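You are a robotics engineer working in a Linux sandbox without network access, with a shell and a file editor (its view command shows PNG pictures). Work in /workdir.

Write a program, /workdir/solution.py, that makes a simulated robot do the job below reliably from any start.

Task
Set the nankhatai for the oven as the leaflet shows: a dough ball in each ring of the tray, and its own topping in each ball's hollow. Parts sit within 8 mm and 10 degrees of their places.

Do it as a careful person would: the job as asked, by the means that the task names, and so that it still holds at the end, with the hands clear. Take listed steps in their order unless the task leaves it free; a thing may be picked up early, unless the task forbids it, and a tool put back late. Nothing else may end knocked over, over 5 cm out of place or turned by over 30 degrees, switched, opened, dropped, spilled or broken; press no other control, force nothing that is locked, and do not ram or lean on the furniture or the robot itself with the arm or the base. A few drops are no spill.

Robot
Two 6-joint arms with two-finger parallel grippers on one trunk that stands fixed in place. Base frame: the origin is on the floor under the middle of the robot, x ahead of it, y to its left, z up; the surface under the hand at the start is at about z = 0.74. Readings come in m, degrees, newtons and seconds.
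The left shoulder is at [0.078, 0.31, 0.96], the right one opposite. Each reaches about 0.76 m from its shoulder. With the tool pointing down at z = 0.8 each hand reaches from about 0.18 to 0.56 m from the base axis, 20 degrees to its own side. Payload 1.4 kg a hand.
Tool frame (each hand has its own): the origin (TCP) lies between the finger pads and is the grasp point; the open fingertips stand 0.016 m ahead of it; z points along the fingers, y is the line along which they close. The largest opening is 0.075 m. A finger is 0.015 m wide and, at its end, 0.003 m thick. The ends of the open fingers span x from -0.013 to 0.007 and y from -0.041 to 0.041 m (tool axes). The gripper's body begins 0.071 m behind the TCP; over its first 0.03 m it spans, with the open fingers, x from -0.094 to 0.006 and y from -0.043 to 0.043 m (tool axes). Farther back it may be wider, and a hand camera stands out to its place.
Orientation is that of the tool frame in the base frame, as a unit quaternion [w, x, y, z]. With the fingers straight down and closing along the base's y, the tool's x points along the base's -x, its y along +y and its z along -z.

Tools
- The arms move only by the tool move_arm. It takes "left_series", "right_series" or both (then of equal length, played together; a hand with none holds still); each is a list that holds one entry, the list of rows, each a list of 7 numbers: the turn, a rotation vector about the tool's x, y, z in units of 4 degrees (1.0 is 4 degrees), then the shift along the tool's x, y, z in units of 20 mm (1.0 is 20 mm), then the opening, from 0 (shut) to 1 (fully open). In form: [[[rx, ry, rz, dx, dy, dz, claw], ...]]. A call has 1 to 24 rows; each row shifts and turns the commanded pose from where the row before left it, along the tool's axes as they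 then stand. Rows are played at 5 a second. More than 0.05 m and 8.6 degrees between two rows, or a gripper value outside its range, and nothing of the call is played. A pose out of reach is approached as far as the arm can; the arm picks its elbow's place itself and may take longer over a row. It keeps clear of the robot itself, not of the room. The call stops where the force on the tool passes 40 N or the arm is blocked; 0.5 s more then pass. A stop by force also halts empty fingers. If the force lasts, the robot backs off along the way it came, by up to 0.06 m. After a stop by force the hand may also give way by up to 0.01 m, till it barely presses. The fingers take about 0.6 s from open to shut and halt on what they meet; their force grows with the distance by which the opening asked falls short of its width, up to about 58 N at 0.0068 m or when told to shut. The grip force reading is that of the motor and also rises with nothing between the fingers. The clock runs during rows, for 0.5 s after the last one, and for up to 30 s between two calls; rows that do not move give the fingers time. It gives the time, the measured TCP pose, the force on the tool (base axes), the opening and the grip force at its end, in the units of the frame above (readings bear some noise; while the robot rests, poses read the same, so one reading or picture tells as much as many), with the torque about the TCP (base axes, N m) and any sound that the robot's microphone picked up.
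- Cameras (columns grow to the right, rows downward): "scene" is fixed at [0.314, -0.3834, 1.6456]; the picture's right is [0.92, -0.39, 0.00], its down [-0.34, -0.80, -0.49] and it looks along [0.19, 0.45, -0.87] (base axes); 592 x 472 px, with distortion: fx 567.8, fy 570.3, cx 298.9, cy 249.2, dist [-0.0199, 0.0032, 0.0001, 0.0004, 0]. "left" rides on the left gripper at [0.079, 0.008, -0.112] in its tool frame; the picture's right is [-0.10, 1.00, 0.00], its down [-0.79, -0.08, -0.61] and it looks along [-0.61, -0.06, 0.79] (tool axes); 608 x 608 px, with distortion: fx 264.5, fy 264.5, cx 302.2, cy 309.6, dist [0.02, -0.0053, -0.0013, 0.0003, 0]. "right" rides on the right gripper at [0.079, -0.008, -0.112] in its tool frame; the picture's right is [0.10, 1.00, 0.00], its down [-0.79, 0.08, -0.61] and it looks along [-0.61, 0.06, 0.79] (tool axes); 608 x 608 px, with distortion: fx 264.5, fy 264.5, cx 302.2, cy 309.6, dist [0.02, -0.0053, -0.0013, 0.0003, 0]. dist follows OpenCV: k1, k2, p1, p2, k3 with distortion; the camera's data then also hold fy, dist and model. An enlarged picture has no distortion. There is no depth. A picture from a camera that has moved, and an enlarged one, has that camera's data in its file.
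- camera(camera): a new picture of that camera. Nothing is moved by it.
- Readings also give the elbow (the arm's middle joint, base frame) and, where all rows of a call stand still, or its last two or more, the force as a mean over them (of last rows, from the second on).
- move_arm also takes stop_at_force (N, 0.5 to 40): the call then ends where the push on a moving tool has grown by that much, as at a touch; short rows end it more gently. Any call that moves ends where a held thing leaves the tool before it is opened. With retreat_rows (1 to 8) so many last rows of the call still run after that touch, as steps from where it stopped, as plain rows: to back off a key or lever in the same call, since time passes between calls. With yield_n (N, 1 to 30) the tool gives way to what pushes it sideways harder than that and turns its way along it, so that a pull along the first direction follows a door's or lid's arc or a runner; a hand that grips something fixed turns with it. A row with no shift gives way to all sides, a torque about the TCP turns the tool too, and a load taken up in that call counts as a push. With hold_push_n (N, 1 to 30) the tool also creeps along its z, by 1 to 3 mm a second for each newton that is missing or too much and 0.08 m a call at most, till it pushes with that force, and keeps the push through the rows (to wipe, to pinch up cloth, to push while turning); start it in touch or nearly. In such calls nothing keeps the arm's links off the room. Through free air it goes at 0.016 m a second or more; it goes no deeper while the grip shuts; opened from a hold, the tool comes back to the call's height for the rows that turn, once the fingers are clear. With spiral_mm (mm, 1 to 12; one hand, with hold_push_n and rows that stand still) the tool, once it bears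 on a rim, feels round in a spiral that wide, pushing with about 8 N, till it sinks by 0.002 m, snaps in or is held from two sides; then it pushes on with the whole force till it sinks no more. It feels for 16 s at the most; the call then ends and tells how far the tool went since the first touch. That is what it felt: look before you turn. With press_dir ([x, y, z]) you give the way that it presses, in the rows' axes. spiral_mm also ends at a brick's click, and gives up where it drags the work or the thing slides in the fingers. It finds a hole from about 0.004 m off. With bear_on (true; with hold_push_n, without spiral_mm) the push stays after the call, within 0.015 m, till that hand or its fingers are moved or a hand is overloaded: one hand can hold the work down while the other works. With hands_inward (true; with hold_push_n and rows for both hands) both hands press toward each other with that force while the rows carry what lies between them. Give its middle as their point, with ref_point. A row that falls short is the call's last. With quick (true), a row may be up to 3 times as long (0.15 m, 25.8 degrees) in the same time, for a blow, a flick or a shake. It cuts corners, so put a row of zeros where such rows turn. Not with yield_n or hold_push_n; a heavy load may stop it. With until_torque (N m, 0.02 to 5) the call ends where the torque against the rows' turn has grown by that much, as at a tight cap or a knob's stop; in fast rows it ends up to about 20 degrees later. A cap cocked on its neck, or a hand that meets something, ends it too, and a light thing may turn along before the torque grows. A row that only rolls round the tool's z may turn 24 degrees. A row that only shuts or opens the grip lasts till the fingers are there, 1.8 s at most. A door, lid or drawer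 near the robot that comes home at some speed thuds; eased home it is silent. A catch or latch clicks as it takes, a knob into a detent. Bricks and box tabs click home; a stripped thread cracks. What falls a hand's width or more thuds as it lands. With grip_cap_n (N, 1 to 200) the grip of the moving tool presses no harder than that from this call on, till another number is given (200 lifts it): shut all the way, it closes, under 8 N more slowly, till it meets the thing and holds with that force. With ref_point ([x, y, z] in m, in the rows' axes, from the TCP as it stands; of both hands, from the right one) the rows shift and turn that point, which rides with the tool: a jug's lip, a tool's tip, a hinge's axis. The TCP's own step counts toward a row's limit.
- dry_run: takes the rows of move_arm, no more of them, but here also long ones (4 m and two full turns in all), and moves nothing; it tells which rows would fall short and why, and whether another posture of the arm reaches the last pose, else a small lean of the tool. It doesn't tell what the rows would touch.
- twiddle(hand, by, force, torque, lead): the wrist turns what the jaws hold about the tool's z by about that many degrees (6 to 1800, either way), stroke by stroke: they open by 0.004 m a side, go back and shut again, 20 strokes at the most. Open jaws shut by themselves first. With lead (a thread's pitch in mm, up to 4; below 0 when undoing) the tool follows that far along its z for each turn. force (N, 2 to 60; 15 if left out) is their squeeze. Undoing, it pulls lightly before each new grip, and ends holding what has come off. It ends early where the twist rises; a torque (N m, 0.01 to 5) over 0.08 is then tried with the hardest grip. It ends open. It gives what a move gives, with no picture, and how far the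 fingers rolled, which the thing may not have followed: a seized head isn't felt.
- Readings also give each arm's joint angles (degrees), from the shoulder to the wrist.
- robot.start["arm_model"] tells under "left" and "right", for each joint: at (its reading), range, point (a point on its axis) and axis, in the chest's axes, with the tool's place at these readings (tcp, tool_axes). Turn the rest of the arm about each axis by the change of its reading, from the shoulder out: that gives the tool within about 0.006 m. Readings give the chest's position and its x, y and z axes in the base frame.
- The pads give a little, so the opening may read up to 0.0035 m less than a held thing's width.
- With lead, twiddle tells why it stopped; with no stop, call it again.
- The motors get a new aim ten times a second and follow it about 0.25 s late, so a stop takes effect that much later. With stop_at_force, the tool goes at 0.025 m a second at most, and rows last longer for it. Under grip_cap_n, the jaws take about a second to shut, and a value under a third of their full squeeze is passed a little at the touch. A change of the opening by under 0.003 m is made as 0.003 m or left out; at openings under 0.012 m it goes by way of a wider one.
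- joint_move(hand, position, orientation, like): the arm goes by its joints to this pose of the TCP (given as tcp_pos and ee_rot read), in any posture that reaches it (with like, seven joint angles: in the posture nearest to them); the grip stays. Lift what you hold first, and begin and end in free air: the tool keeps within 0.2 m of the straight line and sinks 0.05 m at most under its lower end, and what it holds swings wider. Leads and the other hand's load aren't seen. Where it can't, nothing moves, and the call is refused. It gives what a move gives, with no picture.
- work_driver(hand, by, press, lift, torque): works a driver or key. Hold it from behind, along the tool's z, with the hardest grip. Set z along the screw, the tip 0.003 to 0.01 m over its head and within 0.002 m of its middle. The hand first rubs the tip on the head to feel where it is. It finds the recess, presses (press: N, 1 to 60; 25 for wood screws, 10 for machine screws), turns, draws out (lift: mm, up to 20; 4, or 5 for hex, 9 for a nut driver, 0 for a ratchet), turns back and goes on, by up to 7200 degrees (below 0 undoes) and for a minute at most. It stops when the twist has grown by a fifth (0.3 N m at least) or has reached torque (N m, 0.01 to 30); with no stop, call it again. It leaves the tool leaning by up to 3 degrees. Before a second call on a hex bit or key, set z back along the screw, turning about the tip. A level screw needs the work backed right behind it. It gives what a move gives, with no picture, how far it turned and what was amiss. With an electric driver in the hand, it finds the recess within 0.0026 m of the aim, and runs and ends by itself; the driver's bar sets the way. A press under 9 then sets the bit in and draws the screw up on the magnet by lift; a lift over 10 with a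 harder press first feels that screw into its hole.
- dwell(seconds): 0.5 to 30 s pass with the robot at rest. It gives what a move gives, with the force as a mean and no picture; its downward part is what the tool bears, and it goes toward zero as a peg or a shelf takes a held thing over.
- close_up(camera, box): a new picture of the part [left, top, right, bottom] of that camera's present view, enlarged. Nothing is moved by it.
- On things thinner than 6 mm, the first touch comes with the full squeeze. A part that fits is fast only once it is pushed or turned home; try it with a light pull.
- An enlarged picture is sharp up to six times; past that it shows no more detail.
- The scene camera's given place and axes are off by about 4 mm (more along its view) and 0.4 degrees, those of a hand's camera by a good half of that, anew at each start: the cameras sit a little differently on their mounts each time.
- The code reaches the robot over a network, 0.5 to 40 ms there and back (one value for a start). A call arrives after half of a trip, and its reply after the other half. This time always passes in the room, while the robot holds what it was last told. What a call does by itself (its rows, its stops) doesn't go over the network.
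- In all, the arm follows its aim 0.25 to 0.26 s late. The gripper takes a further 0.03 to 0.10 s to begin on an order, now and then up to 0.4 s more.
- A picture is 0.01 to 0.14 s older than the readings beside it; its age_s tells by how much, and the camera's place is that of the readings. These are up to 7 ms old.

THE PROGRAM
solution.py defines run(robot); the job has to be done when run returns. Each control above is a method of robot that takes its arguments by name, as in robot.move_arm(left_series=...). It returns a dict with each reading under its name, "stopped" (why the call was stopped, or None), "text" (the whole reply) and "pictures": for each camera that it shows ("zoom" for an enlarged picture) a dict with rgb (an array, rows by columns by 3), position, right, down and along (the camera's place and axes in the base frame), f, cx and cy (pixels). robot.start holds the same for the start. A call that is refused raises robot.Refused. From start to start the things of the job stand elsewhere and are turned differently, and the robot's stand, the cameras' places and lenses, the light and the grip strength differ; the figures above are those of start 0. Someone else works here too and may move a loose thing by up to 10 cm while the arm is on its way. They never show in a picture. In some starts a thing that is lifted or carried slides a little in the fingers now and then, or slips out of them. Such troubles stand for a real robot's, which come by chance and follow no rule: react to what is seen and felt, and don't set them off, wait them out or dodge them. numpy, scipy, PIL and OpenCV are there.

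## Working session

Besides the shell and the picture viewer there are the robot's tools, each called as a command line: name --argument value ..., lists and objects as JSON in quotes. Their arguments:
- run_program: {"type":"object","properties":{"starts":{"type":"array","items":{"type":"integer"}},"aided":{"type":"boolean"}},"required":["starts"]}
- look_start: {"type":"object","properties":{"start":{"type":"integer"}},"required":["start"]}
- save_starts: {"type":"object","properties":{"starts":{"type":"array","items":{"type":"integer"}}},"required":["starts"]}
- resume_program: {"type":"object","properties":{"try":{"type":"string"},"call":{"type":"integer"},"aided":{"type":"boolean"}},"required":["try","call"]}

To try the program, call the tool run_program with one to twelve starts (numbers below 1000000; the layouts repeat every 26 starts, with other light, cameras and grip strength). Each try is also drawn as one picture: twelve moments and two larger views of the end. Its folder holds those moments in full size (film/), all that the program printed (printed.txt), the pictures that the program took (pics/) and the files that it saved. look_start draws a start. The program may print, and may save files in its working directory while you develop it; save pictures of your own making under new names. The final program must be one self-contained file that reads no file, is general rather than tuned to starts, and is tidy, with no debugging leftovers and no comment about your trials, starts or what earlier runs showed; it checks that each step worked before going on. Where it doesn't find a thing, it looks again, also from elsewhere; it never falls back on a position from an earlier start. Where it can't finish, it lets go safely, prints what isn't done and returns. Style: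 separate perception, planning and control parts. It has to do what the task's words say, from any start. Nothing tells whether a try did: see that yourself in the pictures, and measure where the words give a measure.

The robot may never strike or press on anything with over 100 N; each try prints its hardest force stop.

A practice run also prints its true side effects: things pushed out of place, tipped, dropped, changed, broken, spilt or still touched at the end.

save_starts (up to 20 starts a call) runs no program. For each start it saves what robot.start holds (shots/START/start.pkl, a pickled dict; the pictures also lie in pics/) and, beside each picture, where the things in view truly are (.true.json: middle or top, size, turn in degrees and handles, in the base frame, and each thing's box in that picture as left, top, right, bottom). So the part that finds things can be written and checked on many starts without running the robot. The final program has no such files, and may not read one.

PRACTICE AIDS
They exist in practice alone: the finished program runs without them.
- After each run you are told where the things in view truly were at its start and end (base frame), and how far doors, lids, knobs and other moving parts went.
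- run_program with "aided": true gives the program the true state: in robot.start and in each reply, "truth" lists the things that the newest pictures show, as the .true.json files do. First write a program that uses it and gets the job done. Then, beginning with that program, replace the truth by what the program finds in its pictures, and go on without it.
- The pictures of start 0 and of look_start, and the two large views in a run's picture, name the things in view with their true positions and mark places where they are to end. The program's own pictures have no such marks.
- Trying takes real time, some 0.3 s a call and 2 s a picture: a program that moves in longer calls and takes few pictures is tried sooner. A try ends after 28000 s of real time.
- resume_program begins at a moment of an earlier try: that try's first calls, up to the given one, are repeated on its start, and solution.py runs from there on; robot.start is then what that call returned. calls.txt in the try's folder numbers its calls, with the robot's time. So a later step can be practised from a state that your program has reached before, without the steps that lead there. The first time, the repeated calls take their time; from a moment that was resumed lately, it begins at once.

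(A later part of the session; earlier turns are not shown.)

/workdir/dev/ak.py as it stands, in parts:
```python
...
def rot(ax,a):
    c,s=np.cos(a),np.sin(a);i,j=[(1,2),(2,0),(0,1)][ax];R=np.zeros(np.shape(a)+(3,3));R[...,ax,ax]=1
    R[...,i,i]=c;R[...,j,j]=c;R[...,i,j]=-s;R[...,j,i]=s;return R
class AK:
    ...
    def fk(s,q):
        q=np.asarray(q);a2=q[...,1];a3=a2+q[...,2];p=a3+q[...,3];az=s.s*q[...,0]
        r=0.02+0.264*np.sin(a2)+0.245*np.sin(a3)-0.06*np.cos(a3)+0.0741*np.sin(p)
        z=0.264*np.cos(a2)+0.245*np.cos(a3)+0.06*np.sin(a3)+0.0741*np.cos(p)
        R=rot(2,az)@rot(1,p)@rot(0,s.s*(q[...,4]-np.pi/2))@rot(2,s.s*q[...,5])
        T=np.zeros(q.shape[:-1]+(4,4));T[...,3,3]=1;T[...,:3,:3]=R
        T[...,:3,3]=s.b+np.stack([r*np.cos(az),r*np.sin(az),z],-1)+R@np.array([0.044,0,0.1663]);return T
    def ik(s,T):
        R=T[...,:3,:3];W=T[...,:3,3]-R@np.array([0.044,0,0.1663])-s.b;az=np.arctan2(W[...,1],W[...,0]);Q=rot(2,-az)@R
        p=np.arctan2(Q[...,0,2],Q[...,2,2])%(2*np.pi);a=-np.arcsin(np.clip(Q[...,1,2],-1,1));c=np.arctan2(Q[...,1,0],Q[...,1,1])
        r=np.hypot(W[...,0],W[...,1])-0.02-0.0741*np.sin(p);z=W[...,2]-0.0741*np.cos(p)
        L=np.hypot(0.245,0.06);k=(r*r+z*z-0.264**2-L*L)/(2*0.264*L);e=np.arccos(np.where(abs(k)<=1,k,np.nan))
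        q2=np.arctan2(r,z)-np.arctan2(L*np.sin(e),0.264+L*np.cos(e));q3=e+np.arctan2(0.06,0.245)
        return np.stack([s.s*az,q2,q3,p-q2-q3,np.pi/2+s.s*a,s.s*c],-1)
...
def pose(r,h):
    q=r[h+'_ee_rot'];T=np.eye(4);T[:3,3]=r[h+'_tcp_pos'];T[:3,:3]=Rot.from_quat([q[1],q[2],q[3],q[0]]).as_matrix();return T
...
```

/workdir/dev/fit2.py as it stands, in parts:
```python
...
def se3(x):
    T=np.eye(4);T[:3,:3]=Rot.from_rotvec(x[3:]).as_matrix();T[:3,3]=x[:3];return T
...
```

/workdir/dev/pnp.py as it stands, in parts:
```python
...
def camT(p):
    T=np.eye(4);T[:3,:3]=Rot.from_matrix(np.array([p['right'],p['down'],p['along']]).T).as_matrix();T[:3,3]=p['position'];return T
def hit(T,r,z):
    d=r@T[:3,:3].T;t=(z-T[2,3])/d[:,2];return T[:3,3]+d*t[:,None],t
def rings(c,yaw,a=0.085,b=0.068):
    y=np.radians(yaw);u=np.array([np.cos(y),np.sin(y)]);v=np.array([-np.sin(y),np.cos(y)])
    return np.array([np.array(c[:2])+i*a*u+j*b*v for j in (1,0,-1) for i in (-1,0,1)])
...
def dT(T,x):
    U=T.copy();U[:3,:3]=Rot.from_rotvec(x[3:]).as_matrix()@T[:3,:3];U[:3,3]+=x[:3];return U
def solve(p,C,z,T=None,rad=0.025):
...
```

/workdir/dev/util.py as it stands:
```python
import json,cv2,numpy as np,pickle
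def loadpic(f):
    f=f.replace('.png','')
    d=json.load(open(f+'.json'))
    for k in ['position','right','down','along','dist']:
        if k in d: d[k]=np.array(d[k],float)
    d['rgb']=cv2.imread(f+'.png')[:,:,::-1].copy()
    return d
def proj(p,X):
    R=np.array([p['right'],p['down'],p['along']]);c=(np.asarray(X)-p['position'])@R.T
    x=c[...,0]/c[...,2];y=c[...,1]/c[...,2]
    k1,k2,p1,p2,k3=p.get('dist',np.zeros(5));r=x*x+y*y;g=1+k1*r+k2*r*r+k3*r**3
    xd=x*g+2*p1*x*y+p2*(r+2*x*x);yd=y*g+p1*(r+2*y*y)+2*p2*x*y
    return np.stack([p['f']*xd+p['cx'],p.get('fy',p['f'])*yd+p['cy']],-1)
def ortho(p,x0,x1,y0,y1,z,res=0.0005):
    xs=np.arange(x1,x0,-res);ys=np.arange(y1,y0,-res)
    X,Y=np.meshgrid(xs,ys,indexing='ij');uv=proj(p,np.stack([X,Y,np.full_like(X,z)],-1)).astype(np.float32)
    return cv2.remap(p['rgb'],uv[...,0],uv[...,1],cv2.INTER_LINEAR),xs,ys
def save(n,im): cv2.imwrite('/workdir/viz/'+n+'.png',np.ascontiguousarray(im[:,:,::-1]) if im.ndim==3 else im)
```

run_program --starts '[1,18]' --aided true

```text
start 1: the program ran to its end; ended at 430 s after 309 calls; force stops 0; side effects: none; picture: runs/007_start1/film.png
truly, at the start (base frame, m): lined oven tray middle [0.532, 0.087, 0.746], turned -90.0 degrees; cardamom dough ball middle [0.538, 0.388, 0.756], turned -93.0 degrees; whole almond middle [0.627, -0.129, 0.746], turned -72.0 degrees; cardamom dough ball middle [0.609, 0.311, 0.756], turned -93.0 degrees; whole almond middle [0.462, -0.116, 0.752], turned 84.0 degrees; cardamom dough ball middle [0.468, 0.465, 0.756], turned -93.0 degrees; whole almond middle [0.423, -0.157, 0.744], turned 96.0 degrees; rose dough ball middle [0.462, 0.283, 0.756], turned -165.0 degrees; candied cherry middle [0.437, -0.192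, 0.755], turned -11.0 degrees; rose dough ball middle [0.542, 0.462, 0.756], turned -93.0 degrees; candied cherry middle [0.435, -0.239, 0.755], turned 5.0 degrees; rose dough ball middle [0.626, 0.394, 0.756], turned -87.0 degrees; candied cherry middle [0.511, -0.276, 0.755], turned 30.0 degrees; cocoa dough ball middle [0.615, 0.459, 0.756], turned -93.0 degrees; pistachio kernel middle [0.465, -0.295, 0.753], turned -55.0 degrees; cocoa dough ball middle [0.439, 0.404, 0.756], turned 19.0 degrees
truly, at the end (base frame, m): lined oven tray middle [0.532, 0.087, 0.746], turned -90.0 degrees; cardamom dough ball middle [0.538, 0.388, 0.756], turned -93.0 degrees; whole almond middle [0.627, -0.129, 0.746], turned -72.0 degrees; cardamom dough ball middle [0.609, 0.311, 0.756], turned -93.0 degrees; whole almond middle [0.462, -0.116, 0.752], turned 84.0 degrees; cardamom dough ball middle [0.468, 0.465, 0.756], turned -93.0 degrees; whole almond middle [0.423, -0.157, 0.744], turned 96.0 degrees; rose dough ball middle [0.462, 0.283, 0.756], turned -165.0 degrees; candied cherry middle [0.437, -0.192, 0.755], turned -11.0 degrees; rose dough ball middle [0.542, 0.462, 0.756], turned -93.0 degrees; candied cherry middle [0.435, -0.239, 0.755], turned 5.0 degrees; rose dough ball middle [0.626, 0.394, 0.756], turned -87.0 degrees; candied cherry middle [0.511, -0.276, 0.755], turned 30.0 degrees; cocoa dough ball middle [0.615, 0.459, 0.756], turned -93.0 degrees; pistachio kernel middle [0.465, -0.295, 0.753], turned -55.0 degrees; cocoa dough ball middle [0.439, 0.404, 0.756], turned 19.0 degrees

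start 18: the program ran to its end; ended at 440 s after 313 calls; force stops 0; side effects: none; picture: runs/007_start18/film.png
truly, at the start (base frame, m): lined oven tray middle [0.548, 0.07, 0.746], turned -87.0 degrees; cardamom dough ball middle [0.55, 0.343, 0.756], turned 74.0 degrees; whole almond middle [0.433, -0.113, 0.752], turned -45.0 degrees; cardamom dough ball middle [0.609, 0.262, 0.756], turned -179.0 degrees; whole almond middle [0.509, -0.275, 0.752], turned -146.0 degrees; cardamom dough ball middle [0.43, 0.473, 0.756], turned 162.0 degrees; whole almond middle [0.543, -0.206, 0.752], turned -159.0 degrees; rose dough ball middle [0.439, 0.298, 0.756], turned 75.0 degrees; candied cherry middle [0.502, -0.186, 0.755], turned -130.0 degrees; rose dough ball middle [0.535, 0.444, 0.756], turned -90.0 degrees; candied cherry middle [0.433, -0.282, 0.755], turned -49.0 degrees; rose dough ball middle [0.609, 0.37, 0.756], turned -90.0 degrees; candied cherry middle [0.57, -0.294, 0.755], turned -4.0 degrees; cocoa dough ball middle [0.647, 0.473, 0.756], turned -150.0 degrees; pistachio kernel middle [0.585, -0.112, 0.753], turned -170.0 degrees; cocoa dough ball middle [0.422, 0.364, 0.756], turned -154.0 degrees
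truly, at the end (base frame, m): lined oven tray middle [0.548, 0.07, 0.746], turned -87.0 degrees; cardamom dough ball middle [0.55, 0.343, 0.756], turned 74.0 degrees; whole almond middle [0.433, -0.113, 0.752], turned -45.0 degrees; cardamom dough ball middle [0.609, 0.262, 0.756], turned -179.0 degrees; whole almond middle [0.509, -0.275, 0.752], turned -146.0 degrees; cardamom dough ball middle [0.43, 0.473, 0.756], turned 162.0 degrees; whole almond middle [0.543, -0.206, 0.752], turned -159.0 degrees; rose dough ball middle [0.439, 0.298, 0.756], turned 75.0 degrees; candied cherry middle [0.502, -0.186, 0.755], turned -130.0 degrees; rose dough ball middle [0.535, 0.444, 0.756], turned -90.0 degrees; candied cherry middle [0.433, -0.282, 0.755], turned -49.0 degrees; rose dough ball middle [0.609, 0.37, 0.756], turned -90.0 degrees; candied cherry middle [0.57, -0.294, 0.755], turned -4.0 degrees; cocoa dough ball middle [0.647, 0.473, 0.756], turned -150.0 degrees; pistachio kernel middle [0.585, -0.112, 0.753], turned -170.0 degrees; cocoa dough ball middle [0.422, 0.364, 0.756], turned -154.0 degrees
```

```bash
cd /workdir/dev; cat > fine.py <<'E'
from pnp import *
from ak import *
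def project(p,T,X):
    c=(X-T[:3,3])@T[:3,:3];z=np.maximum(c[...,2],1e-3);x=c[...,0]/z;y=c[...,1]/z
    k1,k2,p1,p2,k3=p.get('dist',np.zeros(5));r=np.minimum(x*x+y*y,4);g=1+k1*r+k2*r*r+k3*r**3
    xd=x*g+2*p1*x*y+p2*(r+2*x*x);yd=y*g+p1*(r+2*y*y)+2*p2*x*y
    return np.stack([p['f']*xd+p['cx'],p.get('fy',p['f'])*yd+p['cy']],-1)
def ringpts(p,T,C,z,reach=0.004,rad=0.025):
    a=np.linspace(0,2*np.pi,48,endpoint=False);n=np.c_[np.cos(a),np.sin(a)];s=np.linspace(-reach,reach,41)
    X=C[:,None,None,:]+n[None,:,None,:]*(rad+s)[None,None,:,None];X=np.concatenate([X,np.full(X.shape[:-1]+(1,),z)],-1).reshape(-1,len(s),3)
    uv=project(p,T,X).astype(np.float32);im=cv2.remap(p['rgb'].astype(np.float32),uv[...,0],uv[...,1],cv2.INTER_LINEAR,borderValue=0)
    g=im[...,0]+im[...,1];lo=g.min(1);e0,e1=g[:,:4].mean(1),g[:,-4:].mean(1);hi=(e0+e1)/2
    w=np.maximum((hi-0.25*(hi-lo))[:,None]-g,0);c=(w*s).sum(1)/(w.sum(1)+1e-9);sp=np.sqrt((w*(s-c[:,None])**2).sum(1)/(w.sum(1)+1e-9))
    px=np.linalg.norm(uv[:,-1]-uv[:,0],axis=1)/(2*reach)
    ok=(lo<0.7*hi)&(abs(e0-e1)<0.15*hi)&(sp<0.001)&(hi>120)&(px>500)&(im[:,0,0]>im[:,0,2]*1.15)
    i=np.nonzero(ok)[0];Y=X[i,0]+(X[i,-1]-X[i,0])*((c[i]+reach)/(2*reach))[:,None]
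    return ((Y-T[:3,3])@T[:3,:3]),i//48,px[i]
def refine(p,T,C,z):
    for it in range(3):
        R,idx,px=ringpts(p,T,C,z)
        if len(R)<60: return None
        def f(x):
            X,t=hit(dT(T,x),R,z);return (np.linalg.norm(X[:,:2]-C[idx],axis=1)-0.025)*px
        s=least_squares(f,np.zeros(6),loss='soft_l1',f_scale=0.2,x_scale=[1,1,1,5,5,5]);T=dT(T,s.x)
    return T,np.median(abs(s.fun)),(R,idx,px)
if __name__=='__main__':
  for s in (1,18):
    st,log=pickle.load(open(f'../runs/007_start{s}/log.pkl','rb'));tr=[t for t in st['truth'] if 'tray' in t['name']][0];C=rings(tr['centre'],tr['yaw'])
    for l in log:
        if 'pic' not in l: continue
        b=solve(l['pic'],C,0.742);l['fit']=None if b is None else refine(l['pic'],b[0],C,0.742);l['pic'].pop('rgb')
    print([(round(l['fit'][1],2),len(l['fit'][2][0])) if l['fit'] else None for l in log if 'pic' in l][:30])
    pickle.dump((st,log),open(f'calb{s}.pkl','wb'))
E
python3 fine.py
cat > fric.py <<'E'
from fine import *
np.set_printoptions(precision=2,suppress=True,linewidth=200)
def qread(k,r,h):
    q=np.radians(r[h+'_joint angles'])[J];M=pose(r,h)
    f=lambda x:np.r_[(x-q)/0.0005,(k.fk(x)[:3,3]-M[:3,3])/0.0001,Rot.from_matrix(k.fk(x)[:3,:3]@M[:3,:3].T).as_rotvec()/0.0006]
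    return least_squares(f,q).x
if __name__=='__main__':
    st,log=pickle.load(open('calb1.pkl','rb'));k=AK('left')
    S=[l for l in log if 'step' in l]
    for i,l in enumerate(S):
        q=qread(k,l['r'],'left')
        if i%40==0:q0=q
        if i<40 or i%2==0: print(l['step'],np.degrees(q-q0),np.degrees(q-l['qc']))
E
python3 fric.py
```

```text
[(np.float64(0.1), 358), (np.float64(0.11), 393), (np.float64(0.07), 175), (np.float64(0.12), 402), (np.float64(0.08), 312), (np.float64(0.1), 324), (np.float64(0.09), 322), (np.float64(0.15), 278), (np.float64(0.11), 401), (np.float64(0.11), 372), (np.float64(0.13), 390), (np.float64(0.15), 326), (np.float64(0.07), 350), (np.float64(0.16), 199), (np.float64(0.13), 147), (np.float64(0.12), 387), (np.float64(0.09), 378), (np.float64(0.11), 345), (np.float64(0.14), 236), (np.float64(0.12), 404), (np.float64(0.11), 289), (np.float64(0.14), 314), (np.float64(0.18), 277), (np.float64(0.13), 302), (np.float64(0.08), 344), (np.float64(0.12), 273), (np.float64(0.08), 335), (np.float64(0.07), 226), (np.float64(0.13), 380), (np.float64(0.14), 355)]
[(np.float64(0.11), 368), (np.float64(1.41), 79), (np.float64(0.07), 350), (np.float64(0.09), 358), (np.float64(0.14), 271), (np.float64(0.11), 392), (np.float64(0.11), 323), (np.float64(0.16), 329), (np.float64(0.16), 146), (np.float64(0.14), 207), (np.float64(0.1), 391), (np.float64(0.1), 356), (np.float64(0.14), 288), (np.float64(0.13), 382), (np.float64(0.11), 265), (np.float64(0.13), 335), (np.float64(0.2), 274), (np.float64(0.08), 359), (np.float64(0.11), 225), (np.float64(0.08), 384), (np.float64(0.08), 275), (np.float64(0.15), 374), (np.float64(0.14), 355), (np.float64(0.56), 69), (np.float64(0.12), 381), (np.float64(0.09), 368), (np.float64(0.11), 408), (np.float64(0.1), 371), (np.float64(0.1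), 306), (np.float64(0.11), 402)]
1 [0. 0. 0. 0. 0. 0.] [-0.05 -0.72 -0.09 -0.02  0.01  0.41]
1 [0.12 0.29 0.22 0.33 0.16 0.05] [-0.03 -0.63 -0.07  0.11  0.07  0.36]
1 [ 0.27  0.42  0.41  0.3  -0.02  0.08] [ 0.01 -0.69 -0.07 -0.12 -0.21  0.29]
1 [0.3  0.4  0.61 0.52 0.09 0.09] [-0.06 -0.92 -0.08 -0.11 -0.2   0.2 ]
1 [0.33 0.59 0.94 0.66 0.1  0.06] [-0.12 -0.93  0.05 -0.16 -0.29  0.07]
1 [0.33 0.77 1.13 0.93 0.04 0.06] [-0.23 -0.95  0.04 -0.09 -0.45 -0.03]
1 [0.27 1.09 1.35 1.06 0.06 0.09] [-0.39 -0.83  0.06 -0.16 -0.53 -0.1 ]
1 [0.35 1.38 1.59 1.18 0.07 0.08] [-0.4  -0.74  0.1  -0.24 -0.62 -0.21]
1 [0.57 1.58 1.81 1.34 0.5  0.22] [-0.29 -0.74  0.12 -0.28 -0.29 -0.17]
1 [0.64 1.86 1.92 1.76 0.5  0.59] [-0.32 -0.66  0.03 -0.06 -0.39  0.1 ]
1 [0.65 1.92 2.54 1.86 0.41 0.49] [-0.4  -0.8   0.45 -0.16 -0.58 -0.1 ]
1 [0.78 2.23 2.59 1.92 0.8  0.6 ] [-0.37 -0.69  0.31 -0.3  -0.29 -0.09]
1 [0.87 2.76 2.58 2.53 0.91 0.59] [-0.38 -0.36  0.1   0.11 -0.28 -0.19]
1 [0.97 2.8  3.04 2.43 0.82 0.59] [-0.38 -0.52  0.36 -0.19 -0.47 -0.3 ]
-1 [0.95 2.82 2.63 2.53 0.81 0.58] [-0.3  -0.3   0.15  0.11 -0.38 -0.21]
-1 [0.93 2.78 2.49 2.33 0.83 0.62] [-0.22 -0.14  0.21  0.11 -0.26 -0.07]
-1 [0.88 2.72 2.24 2.05 0.83 0.6 ] [-0.17  0.01  0.15  0.03 -0.16  0.01]
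-1 [0.87 2.7  2.12 1.8  0.78 0.59] [-0.08  0.18  0.23 -0.02 -0.11  0.1 ]
-1 [0.73 2.69 2.13 1.65 0.84 0.58] [-0.12  0.37  0.44  0.02  0.05  0.19]
-1 [0.64 2.63 1.76 1.36 0.8  0.58] [-0.11  0.51  0.28 -0.07  0.11  0.3 ]
-1 [0.55 2.59 1.68 1.04 0.78 0.48] [-0.11  0.67  0.39 -0.18  0.19  0.3 ]
-1 [0.6  2.55 1.51 0.85 0.82 0.56] [ 0.05  0.84  0.42 -0.17  0.33  0.47]
-1 [0.65 2.48 1.05 0.95 0.82 0.57] [0.19 0.96 0.16 0.13 0.43 0.58]
-1 [0.42 2.32 0.83 0.91 0.31 0.52] [0.06 1.   0.15 0.29 0.02 0.63]
-1 [0.38 1.98 0.71 0.34 0.12 0.19] [ 0.13  0.86  0.23 -0.08 -0.07  0.4 ]
-1 [0.25 1.9  0.64 0.32 0.14 0.17] [0.09 0.98 0.35 0.1  0.05 0.49]
-1 [ 0.07  1.66  0.62 -0.06  0.02  0.1 ] [ 0.02  0.94  0.53 -0.08  0.03  0.51]
-1 [-0.03  1.27  0.4  -0.18 -0.02  0.1 ] [0.01 0.75 0.52 0.   0.09 0.61]
-1 [-0.1   1.09  0.4  -0.53 -0.18 -0.31] [ 0.05  0.77  0.71 -0.15  0.03  0.3 ]
-1 [-0.23  0.8   0.22 -0.69 -0.26 -0.31] [ 0.01  0.68  0.73 -0.11  0.05  0.4 ]
-1 [-0.42  0.54 -0.03 -1.08 -0.36 -0.3 ] [-0.08  0.63  0.68 -0.3   0.05  0.51]
-1 [-0.45  0.44 -0.31 -1.06 -0.45 -0.69] [-0.    0.72  0.61 -0.08  0.06  0.22]
-1 [-0.54  0.38 -0.59 -1.07 -0.42 -0.68] [0.   0.86 0.52 0.11 0.19 0.33]
-1 [-0.56  0.12 -0.65 -1.45 -0.51 -0.73] [ 0.09  0.8   0.66 -0.08  0.2   0.38]
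1 [-0.54  0.07 -0.59 -1.68 -0.5  -0.69] [ 0.01  0.56  0.53 -0.5   0.11  0.33]
1 [-0.4   0.08 -0.51 -1.4  -0.46 -0.67] [ 0.05  0.36  0.4  -0.42  0.05  0.24]
1 [-0.42  0.11 -0.18 -1.5  -0.45 -0.68] [-0.08  0.2   0.53 -0.72 -0.04  0.13]
1 [-0.3   0.12 -0.17 -0.97 -0.44 -0.62] [-0.05  0.    0.34 -0.39 -0.13  0.09]
0 [-0.3   0.12 -0.18 -0.98 -0.44 -0.62] [-0.06  0.    0.34 -0.4  -0.13  0.09]
0 [-0.3   0.11 -0.18 -0.97 -0.44 -0.62] [-0.06 -0.01  0.34 -0.39 -0.13  0.09]
1 [0. 0. 0. 0. 0. 0.] [-0.05 -1.09  0.54  0.15  0.04  0.52]
1 [ 0.17  0.34  0.51 -0.21  0.03 -0.03] [-0.08 -1.15  0.66 -0.46 -0.13  0.3 ]
1 [0.26 0.83 0.52 0.29 0.14 0.01] [-0.18 -1.06  0.27 -0.36 -0.23  0.13]
1 [0.36 1.39 0.92 0.49 0.23 0.01] [-0.28 -0.9   0.27 -0.56 -0.33 -0.06]
1 [0.54 1.68 1.41 1.11 0.62 0.3 ] [-0.31 -1.    0.35 -0.34 -0.14  0.03]
1 [0.62 2.13 1.81 1.38 0.74 0.33] [-0.43 -0.96  0.35 -0.47 -0.22 -0.14]
1 [0.8  2.78 1.92 2.   0.93 0.32] [-0.45 -0.71  0.06 -0.25 -0.23 -0.35]
-1 [0.87 3.1  1.92 2.1  0.89 0.74] [-0.37 -0.39  0.06 -0.15 -0.27  0.06]
-1 [0.86 3.1  1.79 2.09 0.92 0.74] [-0.18  0.01  0.33  0.24 -0.04  0.26]
-1 [0.58 3.01 1.4  1.49 0.85 0.71] [-0.26  0.33  0.34  0.04  0.09  0.43]
-1 [0.55 2.96 1.19 0.97 0.67 0.42] [-0.1   0.68  0.53 -0.08  0.1   0.34]
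-1 [0.46 2.93 0.72 0.72 0.54 0.44] [0.02 1.04 0.46 0.07 0.18 0.56]
-1 [0.36 2.52 0.43 0.22 0.35 0.  ] [ 0.11  1.03  0.57 -0.03  0.19  0.33]
-1 [ 0.04  2.02  0.14 -0.08 -0.04 -0.  ] [-0.01  0.94  0.68  0.07 -0.    0.52]
-1 [-0.03  1.89 -0.52 -0.54 -0.11 -0.28] [0.13 1.2  0.43 0.01 0.13 0.44]
-1 [-0.23  1.32 -0.99 -1.12 -0.03 -0.36] [ 0.12  1.03  0.35 -0.17  0.4   0.56]
-1 [-0.51  0.74 -0.87 -1.41 -0.56 -0.69] [ 0.04  0.85  0.87 -0.06  0.08  0.43]
1 [-0.56  0.5  -0.87 -1.9  -0.67 -0.71] [-0.01  0.61  0.87 -0.55 -0.03  0.42]
1 [-0.47  0.58 -0.79 -1.39 -0.58 -0.67] [-0.12  0.29  0.56 -0.44 -0.15  0.26]
0 [-0.49  0.57 -0.79 -1.39 -0.65 -0.67] [-0.24  0.08  0.36 -0.64 -0.31  0.15]
```

```bash
cd /workdir/dev; cat > fit3.py <<'E'
from fine import *
from fric import qread
from fit2 import se3
np.set_printoptions(precision=2,suppress=True,linewidth=200)
def grav(k,q):
    a2=q[1];a3=a2+q[2];p=a3+q[3];T=k.fk(q);Q=rot(2,-k.s*q[0])@T[:3,:3]
    e=0.264*np.sin(a2);f=0.245*np.sin(a3)-0.06*np.cos(a3);w=0.0741*np.sin(p);c=Q@[0.003,0,0.06]
    t4=1.1*(w+c[0])+0.45*w*0.8;t3=t4+1.55*f+1.0*f/2;t2=t3+2.55*e+1.4*e/2
    t5=1.1*np.cross(c,[0,0,-1])@(rot(1,p)@[k.s,0,0])
    return 9.81*np.array([0,t2,t3,t4,t5,0])
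def data(s,h):
    st,log=pickle.load(open(f'calb{s}.pkl','rb'));k=AK(h);D=[];prev=None
    for l in log:
        if l['h']!=h: continue
        q=qread(k,l['r'],h);qp=l.get('qp',prev);prev=q
        if 'pic' not in l or l['fit'] is None or l['fit'][1]>0.25 or len(l['fit'][2][0])<200: continue
        qc=k.ik(l['cmd']) if 'cmd' in l else l['qc']
        D.append(dict(q=q,X=np.linalg.inv(k.fk(q))@camT(l['pic']),T=l['fit'][0],g=grav(k,q),mv=np.sign(q-qp),trk=q-qc,step=l.get('step'),obs=l['fit'][2]))
    return k,D,st
if __name__=='__main__':
 import matplotlib;matplotlib.use('Agg');import matplotlib.pyplot as plt
 fig,ax=plt.subplots(4,6,figsize=(20,12));n=0
 for s in (1,18):
  for h in ('left','right'):
    k,D,st=data(s,h);X=D[0]['X'];print(np.std([d['X'][:3,3] for d in D],0)*1000)
    sig=np.r_[[0.05]*6,[0.005]*6,[0.005]*6,[0.003]*3,[0.006]*3,[0.02]*3,[0.002]*3]
    def res(x):
        x=x*sig;o=[]
        for d in D:
            B=se3(x[24:30]);B[:3,3]+=k.b-B[:3,:3]@k.b
            T=B@k.fk(d['q']+x[:6]+x[6:12]*d['g']+x[12:18]*d['mv'])@d['X']@se3(x[18:24])
            tip=np.linalg.inv(d['X'])[:,3]
            o.append(np.r_[((d['T']-T)@tip)[:3]*1000,np.degrees(Rot.from_matrix(d['T'][:3,:3]@T[:3,:3].T).as_rotvec())])
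        return np.array(o)
    r=least_squares(lambda x:np.r_[(res(x)*[1,1,1,5,5,5]).ravel(),x*0.4],np.zeros(30),loss='soft_l1');x=r.x*sig;R=res(r.x)
    print(s,h,len(D),'b',np.degrees(x[:6]),'c',np.degrees(x[6:12]),'bl',np.degrees(x[12:18]),'\n   cam',x[18:21]*1000,np.degrees(x[21:24]),'base',x[24:27]*1000,np.degrees(x[27:]),'rms',R.std(0),'med',np.median(abs(R),0))
    B=se3(x[24:30]);B[:3,3]+=k.b-B[:3,:3]@k.b
    E=np.degrees([k.ik(np.linalg.inv(B)@d['T']@np.linalg.inv(d['X']@se3(x[18:24])))-d['q'] for d in D]);G=np.array([d['g'] for d in D]);M=np.array([d['mv'] for d in D]);TR=np.array([d['trk'] for d in D]);Q=np.array([d['q'] for d in D])
    for j in range(6): ax[n,j].scatter(G[:,j] if j in(1,2,3,4) else Q[:,j],E[:,j],c=M[:,j],cmap='bwr',s=14);ax[n,j].set_title(f'{s}{h} j{j+1}')
    n+=1
 plt.tight_layout();plt.savefig('../viz/a.png',dpi=80)
E
python3 fit3.py
```

```text
Traceback (most recent call last):
  File "/workdir/dev/fit3.py", line 21, in <module>
    import matplotlib;matplotlib.use('Agg');import matplotlib.pyplot as plt
    ^^^^^^^^^^^^^^^^^
ModuleNotFoundError: No module named 'matplotlib'
```

```bash
cd /workdir/dev; cat >> util.py <<'E'
def scat(x,y,c=None,title='',w=300,h=240):
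    im=np.full((h,w,3),255,np.uint8);x=np.asarray(x,float);y=np.asarray(y,float);x0,x1,y0,y1=x.min(),x.max(),y.min(),y.max()
    for i in range(len(x)):
        col=(0,0,0) if c is None else ((220,0,0) if c[i]>0 else (0,0,220))
        cv2.circle(im,(int(40+(x[i]-x0)/(x1-x0+1e-9)*(w-50)),int(h-20-(y[i]-y0)/(y1-y0+1e-9)*(h-40))),2,col,-1)
    for t,p in((f'{y1:.2f}',(0,24)),(f'{y0:.2f}',(0,h-20)),(f'{x0:.2f}',(35,h-4)),(f'{x1:.2f}',(w-45,h-4)),(title,(90,12))): cv2.putText(im,t,p,0,0.4,(0,0,0))
    cv2.rectangle(im,(0,0),(w-1,h-1),(150,150,150));return im
E
python3 - <<'E'
s=open('fit3.py').read()
s=s.replace(" import matplotlib;matplotlib.use('Agg');import matplotlib.pyplot as plt\n fig,ax=plt.subplots(4,6,figsize=(20,12));n=0"," P=[];n=0")
s=s.replace("for j in range(6): ax[n,j].scatter(G[:,j] if j in(1,2,3,4) else Q[:,j],E[:,j],c=M[:,j],cmap='bwr',s=14);ax[n,j].set_title(f'{s}{h} j{j+1}')","P.append(np.hstack([scat(G[:,j] if j in(1,2,3,4) else Q[:,j],E[:,j],M[:,j],f'{s}{h} j{j+1}') for j in range(6)]))")
s=s.replace(" plt.tight_layout();plt.savefig('../viz/a.png',dpi=80)"," save('a',np.vstack(P))")
open('fit3.py','w').write(s)
E
python3 fit3.py
```

```text
[0.56 0.44 0.24]
1 left 83 b [-0.3   0.76 -0.39  4.9   0.59 -0.04] c [0.   0.05 0.01 0.44 0.74 0.  ] bl [-0.15 -0.04 -0.01 -0.03 -0.03 -0.02] 
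   cam [0.91 1.   5.16] [-0.08  0.13  0.05] base [ 17.23  -1.26 -10.47] [-0.13 -1.57 -0.  ] rms [2.   0.85 1.82 0.1  0.3  0.08] med [0.27 0.38 0.29 0.04 0.06 0.03]
[0.42 0.34 0.2 ]
1 right 29 b [ 0.47 -0.36 -0.18  4.18  0.47 -0.91] c [-0.    0.1  -0.15  0.54  0.55 -0.  ] bl [-0.15 -0.03  0.05 -0.   -0.05 -0.03] 
   cam [-2.68  1.05 -5.38] [-0.02  0.04  0.11] base [14.93 -3.6  -9.65] [-0.04 -0.89  0.  ] rms [0.82 0.56 0.32 0.06 0.08 0.05] med [0.34 0.31 0.2  0.04 0.04 0.02]
[0.69 0.63 0.31]
18 left 80 b [ 0.18  0.56  0.36 -1.39  0.43 -1.44] c [ 0.    0.04  0.02  0.34  0.67 -0.  ] bl [-0.11 -0.04 -0.01 -0.03 -0.03 -0.03] 
   cam [-0.73  0.37 -0.63] [-0.12  0.06  0.06] base [-3.31 -2.94 -3.92] [ 0.1  -1.33  0.  ] rms [0.39 0.67 0.26 0.05 0.06 0.08] med [0.24 0.33 0.15 0.04 0.04 0.04]
[0.61 0.46 0.29]
18 right 30 b [ 0.42 -0.43  0.89  0.83  1.43  2.23] c [ 0.    0.05 -0.    0.36  0.5   0.  ] bl [-0.13 -0.04  0.02 -0.01 -0.05 -0.03] 
   cam [ 1.35  2.84 -6.01] [-0.4   0.07  0.05] base [ 5.83 -0.04 -2.37] [-0.18 -0.63  0.  ] rms [0.27 0.36 0.21 0.05 0.06 0.04] med [0.19 0.24 0.13 0.03 0.03 0.03]
```

View /workdir/viz/a.png

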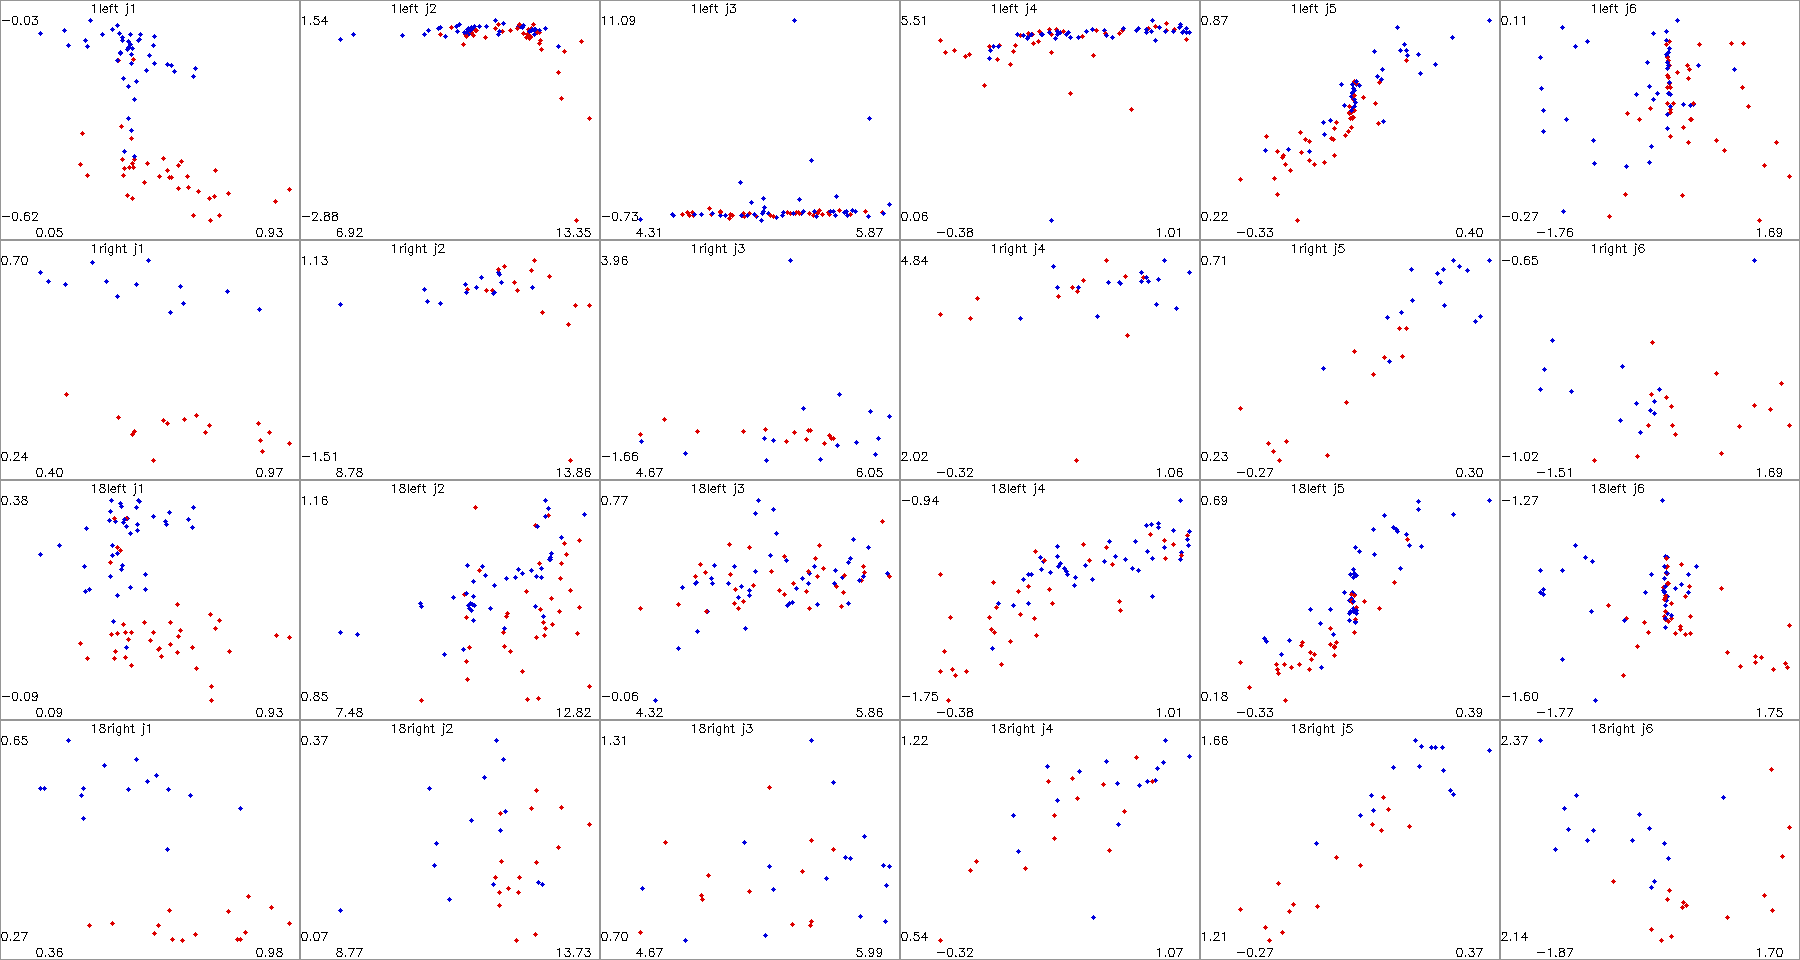

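```bash
cd /workdir/dev; cat > fit4.py <<'E'
from fit3 import *
for s,h in ((1,'left'),):
    k,D,st=data(s,h);X=D[0]['X']
    Xm=np.eye(4);Xm[:3,3]=np.mean([d['X'][:3,3] for d in D],0);Xm[:3,:3]=Rot.from_matrix([d['X'][:3,:3] for d in D]).mean().as_matrix()
    print(Xm[:3,3]*1000)
    for d in sorted([d for d in D if d['step'] is None],key=lambda d:d['q'][2]):
        F=k.fk(d['q']);T=d['T']@np.linalg.inv(d['X']@se3([0.0009,0.001,0.0052,0,0,0]));A=rot(2,-k.s*d['q'][0])
        print(np.degrees(d['q']).round().astype(int),int(np.degrees(d['q'][1:4].sum())),d['mv'].astype(int),'dp',A@(T[:3,3]-F[:3,3])*1000,'dr',A@np.degrees(Rot.from_matrix(T[:3,:3]@F[:3,:3].T).as_rotvec()),'X',(d['X'][:3,3]-Xm[:3,3])*1000)
E
python3 fit4.py
```

```text
[  79.73    7.2  -113.05]
[ 8 67 31 74 71 59] 171 [-1  1 -1 -1 -1  1] dp [-15.67   4.53 -21.67] dr [0.95 6.76 0.19] X [0.93 0.68 0.21]
[25 65 35 56 82 -8] 155 [-1  1 -1  1 -1 -1] dp [-13.22  10.76 -20.59] dr [1.25 6.13 0.48] X [-0.09 -0.37  0.13]
[15 59 38 70 94 16] 167 [-1  1 -1  1 -1  1] dp [-6.19  6.64 -7.75] dr [1.07 4.51 0.29] X [ 0.54  0.22 -0.14]
[ 33  65  39  80 103 -11] 183 [ 1  1 -1  1  1 -1] dp [-3.83 15.35 -1.82] dr [1.31 4.1  0.46] X [ 0.21 -0.36  0.1 ]
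[ 41  58  43  62  97 -14] 162 [ 1  1 -1  1  1 -1] dp [-7.33 18.05 -9.92] dr [1.41 4.66 0.58] X [-0.38 -0.17 -0.03]
[ 21  59  46  65 109  17] 170 [-1 -1 -1  1  1  1] dp [-3.85  8.02 -5.58] dr [0.99 4.51 0.22] X [ 0.52  0.56 -0.25]
[11 56 47 76 87 53] 179 [ 1  1 -1  1  1 -1] dp [-1.65  7.86 -4.88] dr [0.89 4.2  0.5 ] X [0.73 0.97 0.22]
[22 57 47 77 94 39] 181 [-1  1 -1  1  1  1] dp [-2.65  9.61 -3.76] dr [1.1  4.27 0.11] X [0.72 0.44 0.27]
[ 26  60  49  41  74 -15] 149 [-1  1 -1 -1 -1 -1] dp [ -3.4   11.12 -14.07] dr [1.31 4.64 0.6 ] X [-0.39 -0.47  0.02]
[ 38  59  51  76  97 -13] 186 [ 1  1 -1  1 -1 -1] dp [-2.6  17.11 -1.81] dr [1.4  4.15 0.39] X [ 0.1  -0.39 -0.05]
[21 56 51 71 92 77] 178 [ 1  1 -1  1 -1  1] dp [-2.58 12.48 -6.11] dr [1.13 4.38 0.44] X [ 0.75  1.28 -0.01]
[ 24  52  57  74 102  18] 182 [-1 -1  1 -1  1  1] dp [-1.34  9.61 -2.63] dr [1.07 4.21 0.11] X [0.68 0.08 0.24]
[12 48 57 55 95  8] 160 [-1  1 -1  1  1 -1] dp [-2.6   5.44 -9.04] dr [0.78 4.5  0.45] X [0.49 0.21 0.01]
[ 38  49  62  64  99 -80] 175 [ 1  1 -1  1  1 -1] dp [-4.   16.01 -6.65] dr [1.24 4.52 0.46] X [-0.92  0.28 -0.04]
[ 29  52  62  76  92 -98] 190 [-1  1 -1  1  1 -1] dp [-0.82 10.61 -3.02] dr [0.92 4.03 0.06] X [-0.84  0.12  0.07]
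[ 11  48  63  60  78 -11] 170 [ 1 -1  1 -1 -1 -1] dp [-2.08  7.89 -6.82] dr [1.08 4.47 0.64] X [ 0.11 -0.27 -0.07]
[ 53  51  64  77 111 -58] 191 [ 1 -1  1  1  1 -1] dp [-4.04 19.62 -2.62] dr [1.57 4.49 0.3 ] X [-0.68  0.06 -0.09]
[33 45 65 72 97 21] 181 [ 1 -1  1 -1  1 -1] dp [-2.51 14.3  -4.05] dr [1.33 4.39 0.46] X [ 0.58  0.03 -0.09]
[ 34  45  69  63 102  12] 176 [-1  1 -1  1  1  1] dp [-2.79 12.9  -3.54] dr [1.37 4.37 0.18] X [ 0.48 -0.16 -0.01]
[ 30  49  69  49 112  19] 167 [-1 -1  1 -1  1  1] dp [-3.73 11.8  -7.2 ] dr [1.16 4.63 0.26] X [ 0.28  0.15 -0.35]
[ 24  49  70  46 124  45] 164 [ 1  1 -1  1  1  1] dp [-2.93 12.33 -7.11] dr [0.99 4.57 0.58] X [ 0.1   0.47 -0.38]
[34 49 70 39 92 72] 158 [ 1  1 -1  1 -1  1] dp [ -3.71  17.7  -14.13] dr [1.47 4.83 0.67] X [ 1.07  0.49 -0.01]
[ 21  46  71  45 112  64] 162 [ 1  1 -1  1  1  1] dp [-2.97 11.25 -9.58] dr [0.94 4.65 0.64] X [ 0.07  0.78 -0.52]
[  26   47   72   42  101 -101] 160 [-1 -1  1 -1  1 -1] dp [ -1.46   9.12 -13.15] dr [0.85 4.58 0.26] X [-0.68  0.28 -0.09]
[29 49 72 22 81 13] 143 [ 1 -1  1 -1 -1 -1] dp [ -2.53  15.77 -17.08] dr [1.31 4.86 1.  ] X [ 0.06 -0.77  0.3 ]
[ 50  46  73  55 108 -33] 173 [ 1  1 -1  1  1 -1] dp [-6.52 20.   -5.91] dr [1.59 4.67 0.48] X [-0.63 -0.21 -0.1 ]
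[ 29  47  73  25  80 -25] 144 [ 1  1 -1 -1  1 -1] dp [ -2.75  15.07 -15.15] dr [1.21 4.67 0.93] X [-0.71 -0.33  0.1 ]
[ 18  48  73  63  50 -73] 183 [-1 -1  1 -1 -1 -1] dp [ 0.4   7.52 -6.25] dr [1.17 4.05 0.17] X [-1.33 -0.52  0.96]
[ 21  46  75  27  73 -22] 147 [-1  1 -1  1 -1  1] dp [ -1.24   9.29 -13.64] dr [1.15 4.57 0.56] X [-0.35 -0.43  0.41]
[ 23  42  75  59  61 -83] 175 [-1  1 -1  1 -1 -1] dp [-1.93  9.35 -7.65] dr [1.2  4.24 0.34] X [-1.27 -0.17  0.61]
[23 49 76 20 89 20] 144 [-1 -1  1 -1 -1  1] dp [ -2.21   9.84 -15.99] dr [1.16 4.74 0.55] X [-0.07 -0.1  -0.05]
[ 21  39  76  51  74 -32] 165 [ 1 -1  1 -1  1  1] dp [-2.5  11.65 -8.95] dr [1.19 4.44 0.65] X [-0.47 -0.67  0.35]
[21 42 76 66 86 97] 183 [ 1  1 -1  1  1  1] dp [-0.34 11.16 -5.64] dr [0.98 4.22 0.34] X [0.73 1.53 0.04]
[ 23  41  78  68  93 -64] 187 [-1 -1  1  1 -1 -1] dp [ 0.28  8.43 -2.39] dr [1.01 3.9  0.11] X [-0.79 -0.21  0.29]
[ 21  35  81  56 108  25] 172 [-1 -1  1 -1  1 -1] dp [-2.27  8.11 -5.01] dr [0.96 4.47 0.28] X [ 0.58  0.32 -0.21]
[ 21  41  83  52 108  17] 175 [-1 -1  1 -1 -1  1] dp [-1.84  8.46 -3.97] dr [1.03 4.45 0.2 ] X [ 0.56  0.45 -0.28]
[ 37  39  84  47  95 -58] 170 [ 1  1 -1  1 -1 -1] dp [-4.46 16.74 -6.73] dr [1.33 4.57 0.57] X [-1.   -0.24 -0.  ]
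[ 37  40  86  67 105 -82] 193 [ 1  1 -1  1  1 -1] dp [-0.64 15.67 -0.91] dr [1.05 4.23 0.33] X [-0.83 -0.06 -0.09]
[ 34  34  86  31 113  16] 151 [-1 -1  1 -1  1  1] dp [ -3.74  12.35 -12.4 ] dr [1.21 4.77 0.32] X [-0.01 -0.05 -0.23]
[ 8 34 86 61 85 25] 180 [-1 -1 -1  1 -1  1] dp [ 0.35  3.88 -3.25] dr [0.92 4.12 0.13] X [0.66 0.49 0.26]
[13 37 87 33 97 50] 157 [-1 -1  1 -1  1  1] dp [ -1.96   5.18 -11.66] dr [0.82 4.67 0.38] X [ 0.42  0.79 -0.29]
[ 28  41  87  23  95 -14] 151 [ 1  1  1 -1  1  1] dp [ -3.36  13.71 -12.92] dr [1.12 4.67 0.7 ] X [-0.31  0.04 -0.38]
[31 35 87 48 88  3] 170 [ 1 -1  1  1  1  1] dp [-3.46 14.32 -6.61] dr [1.41 4.54 0.51] X [ 0.14 -0.19  0.29]
[ 25  41  89  13  92 -16] 142 [ 1 -1  1 -1 -1 -1] dp [ -2.4   13.19 -15.79] dr [1.03 4.66 0.92] X [-0.6  -0.28 -0.  ]
[29 37 90 31 72  0] 157 [-1  1  1  1 -1 -1] dp [ -2.26  12.5  -11.25] dr [1.48 4.46 0.48] X [-0.1  -0.43  0.38]
[ 31  36  91  34 106  12] 160 [ 1  1 -1 -1  1  1] dp [-3.61 14.17 -8.17] dr [1.06 4.56 0.48] X [ 0.14  0.16 -0.6 ]
[ 3 35 91 50 80 60] 175 [-1 -1  1 -1 -1  1] dp [-0.67  2.34 -5.76] dr [0.85 4.4  0.19] X [0.72 0.73 0.16]
[12 32 95 55 75 86] 181 [ 1 -1  1 -1 -1  1] dp [ 0.69  7.91 -6.57] dr [0.96 4.29 0.33] X [0.66 1.38 0.25]
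[ 35  31  95  38  74 -33] 164 [ 1  1 -1 -1 -1  1] dp [-4.13 16.6  -9.62] dr [1.57 4.51 0.62] X [-0.97 -0.5   0.38]
[ 26  31  96  36 101   5] 163 [-1 -1  1 -1  1  1] dp [-3.   10.07 -7.94] dr [1.07 4.57 0.3 ] X [ 0.11 -0.28 -0.02]
[ 29  26  97  31 103  18] 154 [ 1 -1  1 -1 -1 -1] dp [ -3.84  13.53 -11.53] dr [1.17 4.66 0.74] X [ 0.03 -0.03 -0.21]
[12 32 99 14 84  7] 145 [-1 -1  1 -1 -1  1] dp [ -0.71   6.02 -14.28] dr [0.92 4.62 0.64] X [ 0.09 -0.55 -0.05]
[ 39  23 107  25  79 -46] 154 [ 1 -1  1 -1 -1  1] dp [ -5.14  17.63 -13.65] dr [1.43 4.67 0.69] X [-1.29 -0.41  0.02]
[ 27  16 112  42  87 -98] 171 [ 1 -1  1 -1 -1 -1] dp [-2.83 12.07 -9.  ] dr [1.02 4.39 0.55] X [-1.32  0.1   0.22]
[  31   14  122   25  112 -100] 161 [ 1 -1  1 -1 -1 -1] dp [ -1.54  12.49 -10.97] dr [0.99 4.45 0.55] X [-0.62  0.5  -0.13]
```

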